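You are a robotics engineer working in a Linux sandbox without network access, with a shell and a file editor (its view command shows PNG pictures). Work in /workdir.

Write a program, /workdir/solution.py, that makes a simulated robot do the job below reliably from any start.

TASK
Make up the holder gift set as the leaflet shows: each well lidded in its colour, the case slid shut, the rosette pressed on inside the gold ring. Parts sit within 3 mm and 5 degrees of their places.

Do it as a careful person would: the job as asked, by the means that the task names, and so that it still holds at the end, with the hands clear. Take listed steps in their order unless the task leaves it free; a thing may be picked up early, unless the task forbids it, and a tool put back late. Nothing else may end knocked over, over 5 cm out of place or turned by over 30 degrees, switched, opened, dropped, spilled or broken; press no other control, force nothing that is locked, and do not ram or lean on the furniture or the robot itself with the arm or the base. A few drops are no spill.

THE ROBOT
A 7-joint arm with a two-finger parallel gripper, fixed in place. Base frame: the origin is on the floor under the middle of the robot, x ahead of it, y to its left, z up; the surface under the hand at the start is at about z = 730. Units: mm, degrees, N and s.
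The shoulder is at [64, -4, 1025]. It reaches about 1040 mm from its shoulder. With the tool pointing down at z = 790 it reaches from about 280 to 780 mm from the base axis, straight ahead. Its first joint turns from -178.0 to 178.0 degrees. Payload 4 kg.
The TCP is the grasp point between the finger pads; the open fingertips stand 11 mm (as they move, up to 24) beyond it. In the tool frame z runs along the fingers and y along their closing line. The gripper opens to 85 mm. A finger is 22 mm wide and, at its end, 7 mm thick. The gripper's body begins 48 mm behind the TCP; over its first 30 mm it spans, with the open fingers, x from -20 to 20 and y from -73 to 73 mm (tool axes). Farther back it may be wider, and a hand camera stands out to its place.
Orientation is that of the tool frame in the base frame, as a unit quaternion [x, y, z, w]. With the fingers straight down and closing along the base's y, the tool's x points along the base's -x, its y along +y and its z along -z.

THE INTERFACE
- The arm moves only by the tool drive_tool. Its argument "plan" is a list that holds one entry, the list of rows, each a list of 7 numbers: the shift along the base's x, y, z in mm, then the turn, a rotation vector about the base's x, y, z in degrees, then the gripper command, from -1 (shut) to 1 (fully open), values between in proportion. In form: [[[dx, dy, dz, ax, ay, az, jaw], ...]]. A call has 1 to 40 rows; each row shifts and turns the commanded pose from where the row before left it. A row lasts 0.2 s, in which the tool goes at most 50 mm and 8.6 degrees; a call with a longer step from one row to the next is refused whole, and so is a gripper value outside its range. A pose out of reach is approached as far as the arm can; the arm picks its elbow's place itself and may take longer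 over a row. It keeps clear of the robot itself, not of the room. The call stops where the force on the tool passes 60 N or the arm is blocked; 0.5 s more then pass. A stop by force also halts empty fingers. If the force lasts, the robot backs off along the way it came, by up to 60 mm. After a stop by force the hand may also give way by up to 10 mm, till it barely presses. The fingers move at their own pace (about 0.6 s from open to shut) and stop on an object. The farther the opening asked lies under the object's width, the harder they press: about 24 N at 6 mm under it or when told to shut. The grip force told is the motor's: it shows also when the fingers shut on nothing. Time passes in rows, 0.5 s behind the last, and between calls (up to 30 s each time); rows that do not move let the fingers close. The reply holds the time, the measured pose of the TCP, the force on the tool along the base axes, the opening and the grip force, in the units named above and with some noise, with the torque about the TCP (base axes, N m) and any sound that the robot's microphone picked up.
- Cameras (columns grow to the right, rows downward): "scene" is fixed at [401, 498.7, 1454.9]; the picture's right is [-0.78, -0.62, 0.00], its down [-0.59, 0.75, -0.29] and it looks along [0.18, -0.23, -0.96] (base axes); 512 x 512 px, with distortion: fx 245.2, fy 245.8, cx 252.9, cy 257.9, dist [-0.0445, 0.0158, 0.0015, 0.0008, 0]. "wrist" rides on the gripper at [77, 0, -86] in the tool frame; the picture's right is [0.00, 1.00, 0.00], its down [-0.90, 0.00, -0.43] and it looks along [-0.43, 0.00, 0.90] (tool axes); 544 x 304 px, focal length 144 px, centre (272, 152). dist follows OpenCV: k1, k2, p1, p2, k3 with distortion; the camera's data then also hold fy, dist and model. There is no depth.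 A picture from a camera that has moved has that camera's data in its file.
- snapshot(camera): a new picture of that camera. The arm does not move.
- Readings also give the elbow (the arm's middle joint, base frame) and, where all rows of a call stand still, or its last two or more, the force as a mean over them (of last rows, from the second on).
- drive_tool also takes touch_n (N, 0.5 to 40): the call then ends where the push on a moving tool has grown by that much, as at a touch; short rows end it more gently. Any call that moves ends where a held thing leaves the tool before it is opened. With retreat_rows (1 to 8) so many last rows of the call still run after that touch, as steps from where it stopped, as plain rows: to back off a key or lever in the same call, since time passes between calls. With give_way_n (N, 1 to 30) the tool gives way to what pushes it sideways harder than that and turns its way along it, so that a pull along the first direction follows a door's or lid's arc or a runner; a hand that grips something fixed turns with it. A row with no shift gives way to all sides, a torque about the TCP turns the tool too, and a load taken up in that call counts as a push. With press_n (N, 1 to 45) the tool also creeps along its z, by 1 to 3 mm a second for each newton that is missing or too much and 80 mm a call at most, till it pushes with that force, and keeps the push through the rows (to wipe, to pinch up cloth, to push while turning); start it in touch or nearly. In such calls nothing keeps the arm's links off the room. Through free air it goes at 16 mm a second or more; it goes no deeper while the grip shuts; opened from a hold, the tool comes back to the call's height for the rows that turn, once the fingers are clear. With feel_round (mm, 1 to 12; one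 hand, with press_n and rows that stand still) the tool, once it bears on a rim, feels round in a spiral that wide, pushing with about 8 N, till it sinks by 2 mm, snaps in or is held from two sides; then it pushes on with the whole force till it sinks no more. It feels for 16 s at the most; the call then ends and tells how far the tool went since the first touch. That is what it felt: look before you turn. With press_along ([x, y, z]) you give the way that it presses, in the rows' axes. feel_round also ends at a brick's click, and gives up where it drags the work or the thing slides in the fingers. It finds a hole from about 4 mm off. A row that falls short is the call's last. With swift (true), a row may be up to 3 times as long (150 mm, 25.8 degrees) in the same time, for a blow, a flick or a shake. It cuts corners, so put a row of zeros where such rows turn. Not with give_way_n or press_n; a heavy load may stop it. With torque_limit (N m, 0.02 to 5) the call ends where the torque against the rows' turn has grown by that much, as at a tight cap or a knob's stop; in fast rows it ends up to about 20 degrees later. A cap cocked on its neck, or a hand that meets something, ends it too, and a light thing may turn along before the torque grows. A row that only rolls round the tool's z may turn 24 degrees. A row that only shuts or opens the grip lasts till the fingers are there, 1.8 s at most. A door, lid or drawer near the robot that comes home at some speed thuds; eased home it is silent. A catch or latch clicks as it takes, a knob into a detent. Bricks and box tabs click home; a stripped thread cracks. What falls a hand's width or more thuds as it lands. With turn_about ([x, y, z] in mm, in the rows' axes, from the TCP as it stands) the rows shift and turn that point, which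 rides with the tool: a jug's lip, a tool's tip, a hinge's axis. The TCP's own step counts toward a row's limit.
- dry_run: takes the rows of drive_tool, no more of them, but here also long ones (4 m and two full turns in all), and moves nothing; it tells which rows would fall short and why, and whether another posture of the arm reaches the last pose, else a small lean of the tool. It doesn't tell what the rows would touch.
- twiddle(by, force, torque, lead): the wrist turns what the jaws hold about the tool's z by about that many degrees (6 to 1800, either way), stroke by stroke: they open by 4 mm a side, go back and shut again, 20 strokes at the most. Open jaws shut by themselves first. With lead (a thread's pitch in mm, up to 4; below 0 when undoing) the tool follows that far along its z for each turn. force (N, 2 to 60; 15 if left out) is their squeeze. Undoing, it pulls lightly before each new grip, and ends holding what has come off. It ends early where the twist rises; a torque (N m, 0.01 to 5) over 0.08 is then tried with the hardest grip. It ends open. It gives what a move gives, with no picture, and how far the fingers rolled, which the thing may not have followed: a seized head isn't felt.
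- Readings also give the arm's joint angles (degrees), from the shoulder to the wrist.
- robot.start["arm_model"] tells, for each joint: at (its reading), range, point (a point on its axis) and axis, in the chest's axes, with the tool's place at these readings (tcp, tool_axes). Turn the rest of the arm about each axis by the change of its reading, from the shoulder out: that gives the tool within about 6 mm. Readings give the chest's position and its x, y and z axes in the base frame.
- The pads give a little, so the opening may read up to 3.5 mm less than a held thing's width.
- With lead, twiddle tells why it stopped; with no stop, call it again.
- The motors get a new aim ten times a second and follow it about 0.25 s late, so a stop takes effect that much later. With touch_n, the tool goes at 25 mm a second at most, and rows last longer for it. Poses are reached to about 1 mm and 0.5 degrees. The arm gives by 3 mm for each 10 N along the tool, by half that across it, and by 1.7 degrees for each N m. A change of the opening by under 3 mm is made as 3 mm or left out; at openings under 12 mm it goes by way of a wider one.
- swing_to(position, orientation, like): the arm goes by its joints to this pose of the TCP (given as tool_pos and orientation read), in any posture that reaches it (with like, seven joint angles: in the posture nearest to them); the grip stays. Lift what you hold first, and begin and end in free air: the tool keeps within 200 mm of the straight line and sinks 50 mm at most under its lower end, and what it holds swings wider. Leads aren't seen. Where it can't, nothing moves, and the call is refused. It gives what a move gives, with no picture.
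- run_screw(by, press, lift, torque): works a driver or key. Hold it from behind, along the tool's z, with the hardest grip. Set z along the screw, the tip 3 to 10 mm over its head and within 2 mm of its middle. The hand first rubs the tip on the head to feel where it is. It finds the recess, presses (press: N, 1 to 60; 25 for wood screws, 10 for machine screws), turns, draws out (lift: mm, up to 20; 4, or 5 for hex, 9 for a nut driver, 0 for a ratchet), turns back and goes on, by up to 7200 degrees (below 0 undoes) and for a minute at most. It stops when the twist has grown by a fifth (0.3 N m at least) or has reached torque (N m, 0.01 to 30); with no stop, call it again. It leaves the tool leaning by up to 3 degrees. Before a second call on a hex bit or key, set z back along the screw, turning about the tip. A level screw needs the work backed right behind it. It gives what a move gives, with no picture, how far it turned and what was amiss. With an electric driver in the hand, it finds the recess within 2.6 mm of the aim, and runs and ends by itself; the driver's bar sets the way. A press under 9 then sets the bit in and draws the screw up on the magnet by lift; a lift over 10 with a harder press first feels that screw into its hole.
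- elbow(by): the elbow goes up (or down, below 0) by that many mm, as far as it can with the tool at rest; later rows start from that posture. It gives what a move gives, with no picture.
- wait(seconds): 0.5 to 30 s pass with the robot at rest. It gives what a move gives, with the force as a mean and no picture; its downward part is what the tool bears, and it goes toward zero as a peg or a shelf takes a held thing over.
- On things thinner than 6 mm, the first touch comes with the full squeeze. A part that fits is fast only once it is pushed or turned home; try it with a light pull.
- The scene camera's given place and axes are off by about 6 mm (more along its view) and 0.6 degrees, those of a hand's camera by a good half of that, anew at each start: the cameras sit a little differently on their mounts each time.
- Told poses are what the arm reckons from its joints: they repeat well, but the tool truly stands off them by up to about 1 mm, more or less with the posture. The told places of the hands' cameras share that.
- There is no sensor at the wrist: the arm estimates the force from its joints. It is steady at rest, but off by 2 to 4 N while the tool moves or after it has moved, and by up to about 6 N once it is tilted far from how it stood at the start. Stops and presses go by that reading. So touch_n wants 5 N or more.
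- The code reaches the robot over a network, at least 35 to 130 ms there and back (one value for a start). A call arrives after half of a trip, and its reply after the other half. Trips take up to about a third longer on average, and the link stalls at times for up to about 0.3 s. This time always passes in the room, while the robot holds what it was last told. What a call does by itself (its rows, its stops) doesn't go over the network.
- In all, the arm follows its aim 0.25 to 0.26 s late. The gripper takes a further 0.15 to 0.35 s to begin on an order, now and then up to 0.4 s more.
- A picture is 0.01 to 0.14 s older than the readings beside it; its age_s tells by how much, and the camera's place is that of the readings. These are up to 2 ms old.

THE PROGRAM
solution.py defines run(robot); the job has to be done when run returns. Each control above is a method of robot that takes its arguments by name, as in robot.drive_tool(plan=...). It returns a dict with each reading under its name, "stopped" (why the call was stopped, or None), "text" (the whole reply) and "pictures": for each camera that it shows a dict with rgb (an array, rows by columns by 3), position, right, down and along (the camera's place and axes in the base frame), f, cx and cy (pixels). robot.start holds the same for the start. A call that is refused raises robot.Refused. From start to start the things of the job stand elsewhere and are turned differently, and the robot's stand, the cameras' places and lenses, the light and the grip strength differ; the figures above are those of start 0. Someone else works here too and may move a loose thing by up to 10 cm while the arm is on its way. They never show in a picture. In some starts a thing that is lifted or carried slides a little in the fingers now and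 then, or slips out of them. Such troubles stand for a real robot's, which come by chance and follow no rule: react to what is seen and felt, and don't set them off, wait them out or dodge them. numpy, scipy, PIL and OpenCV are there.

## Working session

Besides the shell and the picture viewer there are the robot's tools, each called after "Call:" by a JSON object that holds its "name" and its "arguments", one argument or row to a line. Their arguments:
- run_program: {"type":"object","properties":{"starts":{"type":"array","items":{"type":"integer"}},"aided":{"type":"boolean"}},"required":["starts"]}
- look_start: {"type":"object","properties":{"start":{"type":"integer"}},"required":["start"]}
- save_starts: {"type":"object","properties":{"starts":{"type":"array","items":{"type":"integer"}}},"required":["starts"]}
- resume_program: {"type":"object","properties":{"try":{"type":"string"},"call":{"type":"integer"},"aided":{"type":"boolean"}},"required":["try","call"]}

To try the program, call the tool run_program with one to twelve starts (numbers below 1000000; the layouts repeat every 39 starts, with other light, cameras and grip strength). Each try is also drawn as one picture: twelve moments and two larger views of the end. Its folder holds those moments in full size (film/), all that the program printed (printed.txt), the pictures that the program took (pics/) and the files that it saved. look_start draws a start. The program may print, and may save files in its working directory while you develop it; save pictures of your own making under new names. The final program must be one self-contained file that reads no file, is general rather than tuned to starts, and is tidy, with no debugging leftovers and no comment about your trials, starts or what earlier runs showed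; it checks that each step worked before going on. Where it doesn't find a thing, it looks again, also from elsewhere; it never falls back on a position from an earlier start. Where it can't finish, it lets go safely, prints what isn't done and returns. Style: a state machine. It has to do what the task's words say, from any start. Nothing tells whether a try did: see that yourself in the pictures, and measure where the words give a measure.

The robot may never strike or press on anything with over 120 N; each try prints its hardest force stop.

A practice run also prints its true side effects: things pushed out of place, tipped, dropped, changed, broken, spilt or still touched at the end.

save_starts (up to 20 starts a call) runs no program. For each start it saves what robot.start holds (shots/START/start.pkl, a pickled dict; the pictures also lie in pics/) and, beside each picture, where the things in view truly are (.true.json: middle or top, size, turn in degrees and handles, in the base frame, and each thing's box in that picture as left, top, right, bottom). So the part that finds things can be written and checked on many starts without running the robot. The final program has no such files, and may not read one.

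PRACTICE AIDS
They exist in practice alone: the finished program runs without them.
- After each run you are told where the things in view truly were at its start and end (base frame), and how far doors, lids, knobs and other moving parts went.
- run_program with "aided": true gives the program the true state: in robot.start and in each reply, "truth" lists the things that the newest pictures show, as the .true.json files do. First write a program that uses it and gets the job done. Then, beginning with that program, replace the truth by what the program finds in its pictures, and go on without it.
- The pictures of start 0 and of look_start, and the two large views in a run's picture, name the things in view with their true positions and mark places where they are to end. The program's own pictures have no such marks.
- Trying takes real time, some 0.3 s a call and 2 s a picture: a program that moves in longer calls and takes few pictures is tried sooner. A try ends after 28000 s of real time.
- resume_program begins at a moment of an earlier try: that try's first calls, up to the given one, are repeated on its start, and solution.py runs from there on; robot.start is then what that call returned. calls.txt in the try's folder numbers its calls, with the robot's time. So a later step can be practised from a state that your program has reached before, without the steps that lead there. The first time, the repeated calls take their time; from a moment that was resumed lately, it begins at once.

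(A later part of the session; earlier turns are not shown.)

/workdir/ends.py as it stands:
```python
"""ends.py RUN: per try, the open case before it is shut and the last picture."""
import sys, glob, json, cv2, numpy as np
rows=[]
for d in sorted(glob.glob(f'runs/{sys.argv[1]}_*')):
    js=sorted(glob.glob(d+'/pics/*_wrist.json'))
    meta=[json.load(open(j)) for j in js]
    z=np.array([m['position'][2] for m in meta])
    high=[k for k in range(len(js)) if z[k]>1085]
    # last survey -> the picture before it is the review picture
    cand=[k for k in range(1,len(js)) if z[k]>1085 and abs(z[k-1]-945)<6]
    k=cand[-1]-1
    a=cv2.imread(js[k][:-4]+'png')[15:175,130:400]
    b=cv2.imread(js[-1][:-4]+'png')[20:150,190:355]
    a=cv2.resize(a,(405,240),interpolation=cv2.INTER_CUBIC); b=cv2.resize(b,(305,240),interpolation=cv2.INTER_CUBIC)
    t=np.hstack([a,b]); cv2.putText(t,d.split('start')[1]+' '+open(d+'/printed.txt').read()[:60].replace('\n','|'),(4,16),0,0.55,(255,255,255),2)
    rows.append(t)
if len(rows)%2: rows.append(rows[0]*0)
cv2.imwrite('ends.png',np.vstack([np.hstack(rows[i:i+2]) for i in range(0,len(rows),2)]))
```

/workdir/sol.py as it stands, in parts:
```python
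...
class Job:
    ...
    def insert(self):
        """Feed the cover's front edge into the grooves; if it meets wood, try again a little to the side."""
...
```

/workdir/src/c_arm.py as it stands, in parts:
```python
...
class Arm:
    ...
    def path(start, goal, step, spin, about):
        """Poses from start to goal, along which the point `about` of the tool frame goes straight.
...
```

Call:
{"name": "run_program", "arguments": {
  "starts": [5019,5020,5021,5022,5023,5024,5025,5026,5027,5028,5029,5030]
}}

```text
start 5019: the program ran to its end; ended at 569 s after 306 calls; force stops 0; side effects: none; picture: runs/096_start5019/film.png
truly, at the start (base frame, mm): waxed holder block middle [260.0, 552.0, 746.0], turned -12.0 degrees; waxed holder block middle [328.0, 368.0, 746.0], turned -152.0 degrees; waxed holder block middle [193.0, 486.0, 746.0], turned 139.0 degrees; knobbed lid middle [508.0, 120.0, 743.0], turned 103.0 degrees; knobbed lid middle [499.0, 228.0, 743.0], turned 19.0 degrees; knobbed lid middle [486.0, 550.0, 743.0], turned -119.0 degrees; knobbed lid middle [446.0, 180.0, 743.0], turned -42.0 degrees; knobbed lid middle [443.0, 274.0, 743.0], turned 169.0 degrees; knobbed lid middle [647.0, 192.0, 743.0], turned -13.0 degrees; sliding fretwork lid middle [743.0, 44.0, 750.0], turned 132.0 degrees; stick-on rosette middle [475.0, 679.0, 740.0], turned 81.0 degrees; presentation case middle [561.0, 391.0, 766.0], turned -45.0 degrees
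truly, at the end (base frame, mm): waxed holder block middle [611.0, 343.0, 752.0], turned -135.0 degrees; waxed holder block middle [512.0, 441.0, 752.0], turned 45.0 degrees; knobbed lid middle [595.0, 328.0, 775.0], turned 118.0 degrees; knobbed lid middle [498.0, 427.0, 775.0], turned -28.0 degrees; knobbed lid middle [625.0, 357.0, 775.0], turned 170.0 degrees; knobbed lid middle [528.0, 457.0, 775.0], turned 16.0 degrees; sliding fretwork lid middle [564.0, 389.0, 802.0], turned -45.0 degrees; stick-on rosette middle [561.0, 392.0, 806.0], turned -90.0 degrees; presentation case middle [560.0, 392.0, 766.0], turned -45.0 degrees; leaflet middle [729.0, 547.0, 863.0], turned -50.0 degrees

start 5020: the program ran to its end; ended at 518 s after 289 calls; force stops 0; side effects: none; picture: runs/096_start5020/film.png
truly, at the start (base frame, mm): waxed holder block middle [325.0, 329.0, 746.0], turned 142.0 degrees; waxed holder block middle [392.0, 440.0, 746.0], turned -4.0 degrees; waxed holder block middle [178.0, 354.0, 746.0], turned -4.0 degrees; knobbed lid middle [443.0, 169.0, 743.0], turned -31.0 degrees; knobbed lid middle [687.0, 39.0, 743.0], turned 179.0 degrees; knobbed lid middle [706.0, 148.0, 743.0], turned -48.0 degrees; knobbed lid middle [514.0, 32.0, 743.0], turned -144.0 degrees; knobbed lid middle [488.0, 116.0, 743.0], turned -64.0 degrees; knobbed lid middle [325.0, 218.0, 743.0], turned 84.0 degrees; sliding fretwork lid middle [648.0, -73.0, 752.0], turned -45.0 degrees; stick-on rosette middle [314.0, 549.0, 740.0], turned -126.0 degrees; presentation case middle [561.0, 250.0, 766.0], turned -45.0 degrees
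truly, at the end (base frame, mm): waxed holder block middle [610.0, 200.0, 752.0], turned -135.0 degrees; waxed holder block middle [511.0, 299.0, 752.0], turned 45.0 degrees; knobbed lid middle [595.0, 184.0, 775.0], turned -31.0 degrees; knobbed lid middle [496.0, 283.0, 775.0], turned -116.0 degrees; knobbed lid middle [626.0, 215.0, 775.0], turned -64.0 degrees; knobbed lid middle [526.0, 313.0, 775.0], turned 68.0 degrees; sliding fretwork lid middle [564.0, 248.0, 802.0], turned -45.0 degrees; stick-on rosette middle [561.0, 250.0, 806.0], turned 59.0 degrees; presentation case middle [560.0, 250.0, 766.0], turned -45.0 degrees; leaflet middle [810.0, 318.0, 863.0], turned -58.0 degrees

start 5021: the program ran to its end; ended at 548 s after 287 calls; force stops 0; side effects: none; picture: runs/096_start5021/film.png
truly, at the start (base frame, mm): waxed holder block middle [415.0, 599.0, 746.0], turned -40.0 degrees; waxed holder block middle [442.0, 367.0, 746.0], turned 72.0 degrees; waxed holder block middle [499.0, 254.0, 746.0], turned -41.0 degrees; knobbed lid middle [362.0, 427.0, 743.0], turned -119.0 degrees; knobbed lid middle [568.0, 292.0, 743.0], turned -164.0 degrees; knobbed lid middle [583.0, 110.0, 743.0], turned -40.0 degrees; knobbed lid middle [636.0, 49.0, 743.0], turned 174.0 degrees; knobbed lid middle [623.0, 209.0, 743.0], turned 108.0 degrees; knobbed lid middle [863.0, 264.0, 743.0], turned -61.0 degrees; sliding fretwork lid middle [863.0, 32.0, 747.0], turned 139.0 degrees; stick-on rosette middle [478.0, 499.0, 740.0], turned 19.0 degrees; presentation case middle [667.0, 356.0, 766.0], turned -45.0 degrees
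truly, at the end (base frame, mm): waxed holder block middle [717.0, 306.0, 752.0], turned -135.0 degrees; waxed holder block middle [618.0, 405.0, 752.0], turned 45.0 degrees; knobbed lid middle [632.0, 421.0, 775.0], turned -149.0 degrees; knobbed lid middle [603.0, 390.0, 775.0], turned -158.0 degrees; knobbed lid middle [732.0, 322.0, 774.0], turned 124.0 degrees; knobbed lid middle [701.0, 292.0, 775.0], turned -32.0 degrees; sliding fretwork lid middle [670.0, 353.0, 802.0], turned -45.0 degrees; stick-on rosette middle [665.0, 357.0, 806.0], turned -2.0 degrees; presentation case middle [666.0, 356.0, 766.0], turned -45.0 degrees; leaflet middle [907.0, 466.0, 863.0], turned -47.0 degrees

start 5022: the program ran to its end; ended at 503 s after 288 calls; force stops 0; side effects: none; picture: runs/096_start5022/film.png
truly, at the start (base frame, mm): waxed holder block middle [313.0, 505.0, 746.0], turned -72.0 degrees; waxed holder block middle [252.0, 385.0, 746.0], turned -19.0 degrees; waxed holder block middle [337.0, 265.0, 746.0], turned 166.0 degrees; knobbed lid middle [368.0, 172.0, 743.0], turned -41.0 degrees; knobbed lid middle [451.0, 66.0, 743.0], turned -39.0 degrees; knobbed lid middle [510.0, -5.0, 743.0], turned 93.0 degrees; knobbed lid middle [455.0, 491.0, 743.0], turned -125.0 degrees; knobbed lid middle [563.0, 64.0, 743.0], turned 31.0 degrees; knobbed lid middle [452.0, 205.0, 743.0], turned -110.0 degrees; sliding fretwork lid middle [679.0, -63.0, 748.0], turned -115.0 degrees; stick-on rosette middle [387.0, 433.0, 740.0], turned 47.0 degrees; presentation case middle [561.0, 250.0, 766.0], turned -45.0 degrees; wooden collar middle [136.0, 448.0, 754.0], turned -49.0 degrees; narrow ribbon reel middle [95.0, 489.0,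 763.0], turned 130.0 degrees
truly, at the end (base frame, mm): waxed holder block middle [509.0, 299.0, 752.0], turned -135.0 degrees; waxed holder block middle [610.0, 202.0, 752.0], turned 45.0 degrees; knobbed lid middle [525.0, 314.0, 775.0], turned -41.0 degrees; knobbed lid middle [625.0, 217.0, 775.0], turned 109.0 degrees; knobbed lid middle [495.0, 284.0, 775.0], turned -141.0 degrees; knobbed lid middle [595.0, 187.0, 775.0], turned -110.0 degrees; sliding fretwork lid middle [563.0, 247.0, 802.0], turned -45.0 degrees; stick-on rosette middle [560.0, 251.0, 806.0], turned -127.0 degrees; presentation case middle [560.0, 250.0, 766.0], turned -45.0 degrees; leaflet middle [818.0, 346.0, 863.0], turned -29.0 degrees

start 5023: the program ran to its end; ended at 638 s after 333 calls; force stops 0; side effects: none; picture: runs/096_start5023/film.png
truly, at the start (base frame, mm): waxed holder block middle [265.0, 508.0, 746.0], turned -147.0 degrees; waxed holder block middle [382.0, 389.0, 746.0], turned -118.0 degrees; waxed holder block middle [441.0, 252.0, 746.0], turned -49.0 degrees; knobbed lid middle [794.0, 246.0, 743.0], turned -79.0 degrees; knobbed lid middle [499.0, 171.0, 743.0], turned -41.0 degrees; knobbed lid middle [538.0, 110.0, 743.0], turned -153.0 degrees; knobbed lid middle [307.0, 327.0, 743.0], turned 69.0 degrees; knobbed lid middle [576.0, 198.0, 743.0], turned -98.0 degrees; knobbed lid middle [622.0, 128.0, 743.0], turned -14.0 degrees; sliding fretwork lid middle [727.0, 39.0, 748.0], turned 26.0 degrees; stick-on rosette middle [457.0, 592.0, 740.0], turned -167.0 degrees; wooden collar middle [171.0, 554.0, 754.0], turned -49.0 degrees; narrow ribbon reel middle [130.0, 595.0, 763.0], turned 130.0 degrees; narrow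 ribbon reel middle [89.0, 636.0, 763.0], turned 130.0 degrees; narrow ribbon reel middle [48.0, 677.0, 763.0], turned 130.0 degrees; stop peg middle [-21.0, 711.0, 758.0], turned -45.0 degrees
truly, at the end (base frame, mm): waxed holder block middle [547.0, 405.0, 752.0], turned -135.0 degrees; waxed holder block middle [646.0, 308.0, 752.0], turned 45.0 degrees; knobbed lid middle [630.0, 292.0, 775.0], turned -64.0 degrees; knobbed lid middle [662.0, 323.0, 775.0], turned -138.0 degrees; knobbed lid middle [532.0, 390.0, 775.0], turned 55.0 degrees; knobbed lid middle [563.0, 421.0, 775.0], turned 16.0 degrees; sliding fretwork lid middle [599.0, 354.0, 802.0], turned -45.0 degrees; stick-on rosette middle [596.0, 357.0, 806.0], turned -5.0 degrees; presentation case middle [595.0, 356.0, 766.0], turned -45.0 degrees; leaflet middle [776.0, 544.0, 863.0], turned -41.0 degrees

start 5024: the program ran to its end; ended at 616 s after 334 calls; force stops 0; side effects: none; picture: runs/096_start5024/film.png
truly, at the start (base frame, mm): waxed holder block middle [453.0, 304.0, 746.0], turned 129.0 degrees; waxed holder block middle [263.0, 630.0, 746.0], turned -44.0 degrees; waxed holder block middle [449.0, 617.0, 746.0], turned 87.0 degrees; knobbed lid middle [259.0, 389.0, 743.0], turned 146.0 degrees; knobbed lid middle [571.0, 209.0, 743.0], turned 84.0 degrees; knobbed lid middle [484.0, 182.0, 743.0], turned -37.0 degrees; knobbed lid middle [317.0, 313.0, 743.0], turned 114.0 degrees; knobbed lid middle [420.0, 517.0, 743.0], turned -115.0 degrees; knobbed lid middle [733.0, 296.0, 743.0], turned 128.0 degrees; sliding fretwork lid middle [713.0, 15.0, 753.0], turned 141.0 degrees; stick-on rosette middle [338.0, 545.0, 740.0], turned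 -26.0 degrees; wooden collar middle [136.0, 590.0, 754.0], turned -49.0 degrees; narrow ribbon reel middle [95.0, 631.0, 763.0], turned 130.0 degrees; narrow ribbon reel middle [54.0, 672.0, 763.0], turned 130.0 degrees
truly, at the end (base frame, mm): waxed holder block middle [561.0, 392.0, 752.0], turned -135.0 degrees; waxed holder block middle [511.0, 440.0, 752.0], turned -135.0 degrees; waxed holder block middle [610.0, 343.0, 752.0], turned 45.0 degrees; knobbed lid middle [527.0, 456.0, 775.0], turned 125.0 degrees; knobbed lid middle [496.0, 425.0, 775.0], turned 114.0 degrees; knobbed lid middle [625.0, 358.0, 775.0], turned -147.0 degrees; knobbed lid middle [596.0, 328.0, 775.0], turned 121.0 degrees; sliding fretwork lid middle [563.0, 388.0, 802.0], turned -45.0 degrees; stick-on rosette middle [560.0, 393.0, 806.0], turned 134.0 degrees; presentation case middle [560.0, 392.0, 766.0], turned -45.0 degrees; leaflet middle [831.0, 450.0, 863.0], turned -52.0 degrees

start 5025: the program ran to its end; ended at 562 s after 314 calls; force stops 0; side effects: none; picture: runs/096_start5025/film.png
truly, at the start (base frame, mm): waxed holder block middle [274.0, 266.0, 746.0], turned -139.0 degrees; waxed holder block middle [321.0, 473.0, 746.0], turned 33.0 degrees; waxed holder block middle [408.0, 162.0, 746.0], turned 47.0 degrees; knobbed lid middle [422.0, 49.0, 743.0], turned 139.0 degrees; knobbed lid middle [618.0, 22.0, 743.0], turned -51.0 degrees; knobbed lid middle [527.0, -4.0, 743.0], turned -39.0 degrees; knobbed lid middle [503.0, 149.0, 743.0], turned 17.0 degrees; knobbed lid middle [395.0, 343.0, 743.0], turned -146.0 degrees; knobbed lid middle [526.0, 79.0, 743.0], turned 41.0 degrees; sliding fretwork lid middle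 [713.0, -131.0, 752.0], turned -31.0 degrees; stick-on rosette middle [512.0, 394.0, 740.0], turned -111.0 degrees; wooden collar middle [171.0, 413.0, 754.0], turned -49.0 degrees; narrow ribbon reel middle [130.0, 454.0, 763.0], turned 130.0 degrees; narrow ribbon reel middle [89.0, 495.0, 763.0], turned 130.0 degrees; narrow ribbon reel middle [48.0, 536.0, 763.0], turned 130.0 degrees
truly, at the end (base frame, mm): waxed holder block middle [547.0, 265.0, 752.0], turned -135.0 degrees; waxed holder block middle [645.0, 165.0, 752.0], turned 45.0 degrees; knobbed lid middle [630.0, 150.0, 775.0], turned 140.0 degrees; knobbed lid middle [661.0, 181.0, 775.0], turned -22.0 degrees; knobbed lid middle [531.0, 250.0, 774.0], turned 33.0 degrees; knobbed lid middle [562.0, 280.0, 774.0], turned 56.0 degrees; sliding fretwork lid middle [599.0, 212.0, 802.0], turned -45.0 degrees; stick-on rosette middle [596.0, 214.0, 806.0], turned -123.0 degrees; presentation case middle [596.0, 215.0, 766.0], turned -45.0 degrees; leaflet middle [732.0, 438.0, 863.0], turned -57.0 degrees

start 5026: the program ran to its end; ended at 624 s after 324 calls; force stops 0; side effects: none; picture: runs/096_start5026/film.png
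truly, at the start (base frame, mm): waxed holder block middle [361.0, 399.0, 746.0], turned 160.0 degrees; waxed holder block middle [418.0, 278.0, 746.0], turned 45.0 degrees; waxed holder block middle [491.0, 246.0, 746.0], turned -151.0 degrees; knobbed lid middle [314.0, 316.0, 743.0], turned 140.0 degrees; knobbed lid middle [637.0, 93.0, 743.0], turned -30.0 degrees; knobbed lid middle [589.0, 39.0, 743.0], turned -91.0 degrees; knobbed lid middle [420.0, 499.0, 743.0], turned 89.0 degrees; knobbed lid middle [542.0, 189.0, 743.0], turned -120.0 degrees; knobbed lid middle [771.0, 95.0, 743.0], turned -18.0 degrees; sliding fretwork lid middle [857.0, -72.0, 749.0], turned 85.0 degrees; stick-on rosette middle [584.0, 526.0, 740.0], turned -172.0 degrees; wooden collar middle [242.0, 484.0, 754.0], turned -49.0 degrees; narrow ribbon reel middle [201.0, 525.0, 763.0], turned 130.0 degrees; presentation case middle [667.0, 285.0, 766.0], turned -45.0 degrees; narrow ribbon reel middle [160.0, 566.0, 763.0], turned 130.0 degrees
truly, at the end (base frame, mm): waxed holder block middle [714.0, 236.0, 752.0], turned -135.0 degrees; waxed holder block middle [666.0, 285.0, 752.0], turned 45.0 degrees; waxed holder block middle [616.0, 334.0, 752.0], turned -135.0 degrees; knobbed lid middle [630.0, 349.0, 775.0], turned 127.0 degrees; knobbed lid middle [600.0, 319.0, 775.0], turned -5.0 degrees; knobbed lid middle [728.0, 251.0, 774.0], turned -124.0 degrees; knobbed lid middle [698.0, 221.0, 775.0], turned -14.0 degrees; sliding fretwork lid middle [669.0, 282.0, 802.0], turned -45.0 degrees; stick-on rosette middle [666.0, 284.0, 806.0], turned 177.0 degrees; presentation case middle [666.0, 285.0, 766.0], turned -45.0 degrees; leaflet middle [883.0, 379.0, 863.0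], turned -57.0 degrees

start 5027: the program ran to its end; ended at 571 s after 309 calls; force stops 0; side effects: none; picture: runs/096_start5027/film.png
truly, at the start (base frame, mm): waxed holder block middle [291.0, 400.0, 746.0], turned 18.0 degrees; waxed holder block middle [507.0, 386.0, 746.0], turned 49.0 degrees; waxed holder block middle [428.0, 247.0, 746.0], turned -136.0 degrees; knobbed lid middle [468.0, 182.0, 743.0], turned -22.0 degrees; knobbed lid middle [542.0, 120.0, 743.0], turned -25.0 degrees; knobbed lid middle [595.0, 38.0, 743.0], turned -30.0 degrees; knobbed lid middle [555.0, 230.0, 743.0], turned -124.0 degrees; knobbed lid middle [629.0, 169.0, 743.0], turned -44.0 degrees; knobbed lid middle [643.0, 99.0, 743.0], turned -51.0 degrees; sliding fretwork lid middle [818.0, -34.0, 751.0], turned -5.0 degrees; stick-on rosette middle [531.0, 535.0, 740.0], turned -35.0 degrees; presentation case middle [667.0, 285.0, 766.0], turned -45.0 degrees; wooden collar middle [242.0, 484.0, 754.0], turned -49.0 degrees; narrow ribbon reel middle [201.0, 525.0, 763.0], turned 130.0 degrees
truly, at the end (base frame, mm): waxed holder block middle [617.0, 334.0, 752.0], turned 45.0 degrees; waxed holder block middle [714.0, 236.0, 752.0], turned -135.0 degrees; knobbed lid middle [700.0, 220.0, 774.0], turned -11.0 degrees; knobbed lid middle [730.0, 252.0, 775.0], turned -16.0 degrees; knobbed lid middle [601.0, 319.0, 774.0], turned -124.0 degrees; knobbed lid middle [633.0, 350.0, 775.0], turned -36.0 degrees; sliding fretwork lid middle [670.0, 282.0, 802.0], turned -45.0 degrees; stick-on rosette middle [666.0, 285.0, 806.0], turned -45.0 degrees; presentation case middle [666.0, 285.0, 766.0], turned -45.0 degrees; leaflet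 middle [804.0, 494.0, 863.0], turned -38.0 degrees

start 5028: the program ran to its end; ended at 579 s after 316 calls; force stops 0; side effects: none; picture: runs/096_start5028/film.png
truly, at the start (base frame, mm): waxed holder block middle [261.0, 503.0, 746.0], turned 146.0 degrees; waxed holder block middle [471.0, 506.0, 746.0], turned 119.0 degrees; waxed holder block middle [414.0, 346.0, 746.0], turned 87.0 degrees; knobbed lid middle [353.0, 461.0, 743.0], turned 167.0 degrees; knobbed lid middle [708.0, -33.0, 743.0], turned 53.0 degrees; knobbed lid middle [480.0, 217.0, 743.0], turned -29.0 degrees; knobbed lid middle [594.0, 227.0, 743.0], turned -5.0 degrees; knobbed lid middle [298.0, 397.0, 743.0], turned 144.0 degrees; knobbed lid middle [537.0, 294.0, 743.0], turned 173.0 degrees; sliding fretwork lid middle [780.0, 137.0, 747.0], turned -40.0 degrees; stick-on rosette middle [582.0, 683.0, 740.0], turned 78.0 degrees; presentation case middle [631.0, 391.0, 766.0], turned -45.0 degrees
truly, at the end (base frame, mm): waxed holder block middle [682.0, 343.0, 752.0], turned 45.0 degrees; waxed holder block middle [582.0, 441.0, 752.0], turned 45.0 degrees; knobbed lid middle [667.0, 328.0, 775.0], turned 136.0 degrees; knobbed lid middle [568.0, 426.0, 775.0], turned 10.0 degrees; knobbed lid middle [697.0, 358.0, 775.0], turned 111.0 degrees; knobbed lid middle [598.0, 456.0, 775.0], turned -172.0 degrees; sliding fretwork lid middle [634.0, 389.0, 802.0], turned -45.0 degrees; stick-on rosette middle [629.0, 392.0, 806.0], turned 95.0 degrees; presentation case middle [631.0, 392.0, 766.0], turned -45.0 degrees; leaflet middle [891.0, 471.0, 863.0], turned -54.0 degrees

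start 5029: the program ran to its end; ended at 617 s after 328 calls; force stops 0; side effects: none; picture: runs/096_start5029/film.png
truly, at the start (base frame, mm): waxed holder block middle [477.0, 591.0, 746.0], turned 48.0 degrees; waxed holder block middle [298.0, 465.0, 746.0], turned 79.0 degrees; waxed holder block middle [411.0, 331.0, 746.0], turned 138.0 degrees; knobbed lid middle [320.0, 319.0, 743.0], turned -54.0 degrees; knobbed lid middle [484.0, 152.0, 743.0], turned -48.0 degrees; knobbed lid middle [587.0, 150.0, 743.0], turned -60.0 degrees; knobbed lid middle [474.0, 265.0, 743.0], turned -31.0 degrees; knobbed lid middle [675.0, 185.0, 743.0], turned 77.0 degrees; knobbed lid middle [531.0, 220.0, 743.0], turned -79.0 degrees; sliding fretwork lid middle [794.0, 10.0, 749.0], turned 152.0 degrees; stick-on rosette middle [431.0, 501.0, 740.0], turned -17.0 degrees
truly, at the end (base frame, mm): waxed holder block middle [645.0, 308.0, 752.0], turned 45.0 degrees; waxed holder block middle [547.0, 405.0, 752.0], turned 45.0 degrees; knobbed lid middle [630.0, 292.0, 775.0], turned -70.0 degrees; knobbed lid middle [533.0, 390.0, 775.0], turned -18.0 degrees; knobbed lid middle [661.0, 322.0, 775.0], turned -45.0 degrees; knobbed lid middle [563.0, 421.0, 775.0], turned -63.0 degrees; sliding fretwork lid middle [599.0, 354.0, 802.0], turned -45.0 degrees; stick-on rosette middle [596.0, 358.0, 806.0], turned 133.0 degrees; presentation case middle [596.0, 357.0, 766.0], turned -45.0 degrees; leaflet middle [857.0, 399.0, 863.0], turned -45.0 degrees

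start 5030: the program ran to its end; ended at 546 s after 298 calls; force stops 0; side effects: none; picture: runs/096_start5030/film.png
truly, at the start (base frame, mm): waxed holder block middle [179.0, 330.0, 746.0], turned 106.0 degrees; waxed holder block middle [274.0, 465.0, 746.0], turned 159.0 degrees; waxed holder block middle [354.0, 193.0, 746.0], turned 42.0 degrees; knobbed lid middle [454.0, 3.0, 743.0], turned 36.0 degrees; knobbed lid middle [772.0, 52.0, 743.0], turned 163.0 degrees; knobbed lid middle [485.0, 75.0, 743.0], turned 82.0 degrees; knobbed lid middle [422.0, 110.0, 743.0], turned -140.0 degrees; knobbed lid middle [528.0, 131.0, 743.0], turned -59.0 degrees; knobbed lid middle [710.0, 93.0, 743.0], turned 142.0 degrees; sliding fretwork lid middle [664.0, -107.0, 752.0], turned -25.0 degrees; stick-on rosette middle [397.0, 435.0, 740.0], turned 175.0 degrees; wooden collar middle [136.0, 448.0, 754.0], turned -49.0 degrees; narrow ribbon reel middle [95.0, 489.0, 763.0], turned 130.0 degrees; narrow ribbon reel middle [54.0, 530.0, 763.0], turned 130.0 degrees; narrow ribbon reel middle [13.0, 571.0, 763.0], turned 130.0 degrees
truly, at the end (base frame, mm): waxed holder block middle [611.0, 201.0, 752.0], turned -135.0 degrees; waxed holder block middle [511.0, 300.0, 752.0], turned 45.0 degrees; knobbed lid middle [527.0, 315.0, 775.0], turned 66.0 degrees; knobbed lid middle [495.0, 284.0, 775.0], turned -166.0 degrees; knobbed lid middle [627.0, 216.0, 775.0], turned 81.0 degrees; knobbed lid middle [596.0, 186.0, 775.0], turned 156.0 degrees; sliding fretwork lid middle [563.0, 247.0, 802.0], turned -45.0 degrees; stick-on rosette middle [560.0, 250.0, 806.0], turned 170.0 degrees; presentation case middle [560.0, 250.0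, 766.0], turned -45.0 degrees; leaflet middle [713.0, 437.0, 863.0], turned -56.0 degrees
```

```bash
cd /workdir && cat runs/096*/printed.txt; python3 ends.py 096; cat > chk.py <<'E'
import numpy as np
T=np.array([[1,-1],[1,1]])/2**.5
def r(n,cov,ros,case): print(n,'rosette-ring',(T@(np.array(ros)-cov)+(4.6,0)).round(1),'cover-case',(T@(np.array(cov)-case)-(4.6,0)).round(1))
E
python3 - <<'E'
import sys; sys.path.insert(0,'/workdir')
from chk import r
r(5019,(564,389),(561,392),(560,392));r(5020,(564,248),(561,250),(560,250));r(5021,(670,353),(665,357),(666,356));r(5022,(563,247),(560,251),(560,250));r(5023,(599,354),(596,357),(595,356));r(5024,(563,388),(560,393),(560,392));r(5025,(599,212),(596,214),(596,215));r(5026,(669,282),(666,284),(666,285));r(5027,(670,282),(666,285),(666,285));r(5028,(634,389),(629,392),(631,392));r(5029,(599,354),(596,358),(596,357));r(5030,(563,247),(560,250),(560,250))
E
```

```text
5019 rosette-ring [0.4 0. ] cover-case [0.3 0.7]
5020 rosette-ring [ 1.1 -0.7] cover-case [-0.4  1.4]
5021 rosette-ring [-1.8 -0.7] cover-case [0.3 0.7]
5022 rosette-ring [-0.3  0.7] cover-case [-0.4  0. ]
5023 rosette-ring [0.4 0. ] cover-case [-0.4  1.4]
5024 rosette-ring [-1.1  1.4] cover-case [ 0.3 -0.7]
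5025 rosette-ring [ 1.1 -0.7] cover-case [-0.4  0. ]
5026 rosette-ring [ 1.1 -0.7] cover-case [-0.4  0. ]
5027 rosette-ring [-0.3 -0.7] cover-case [0.3 0.7]
5028 rosette-ring [-1.1 -1.4] cover-case [-0.4  0. ]
5029 rosette-ring [-0.3  0.7] cover-case [-0.4  0. ]
5030 rosette-ring [0.4 0. ] cover-case [-0.4  0. ]
```

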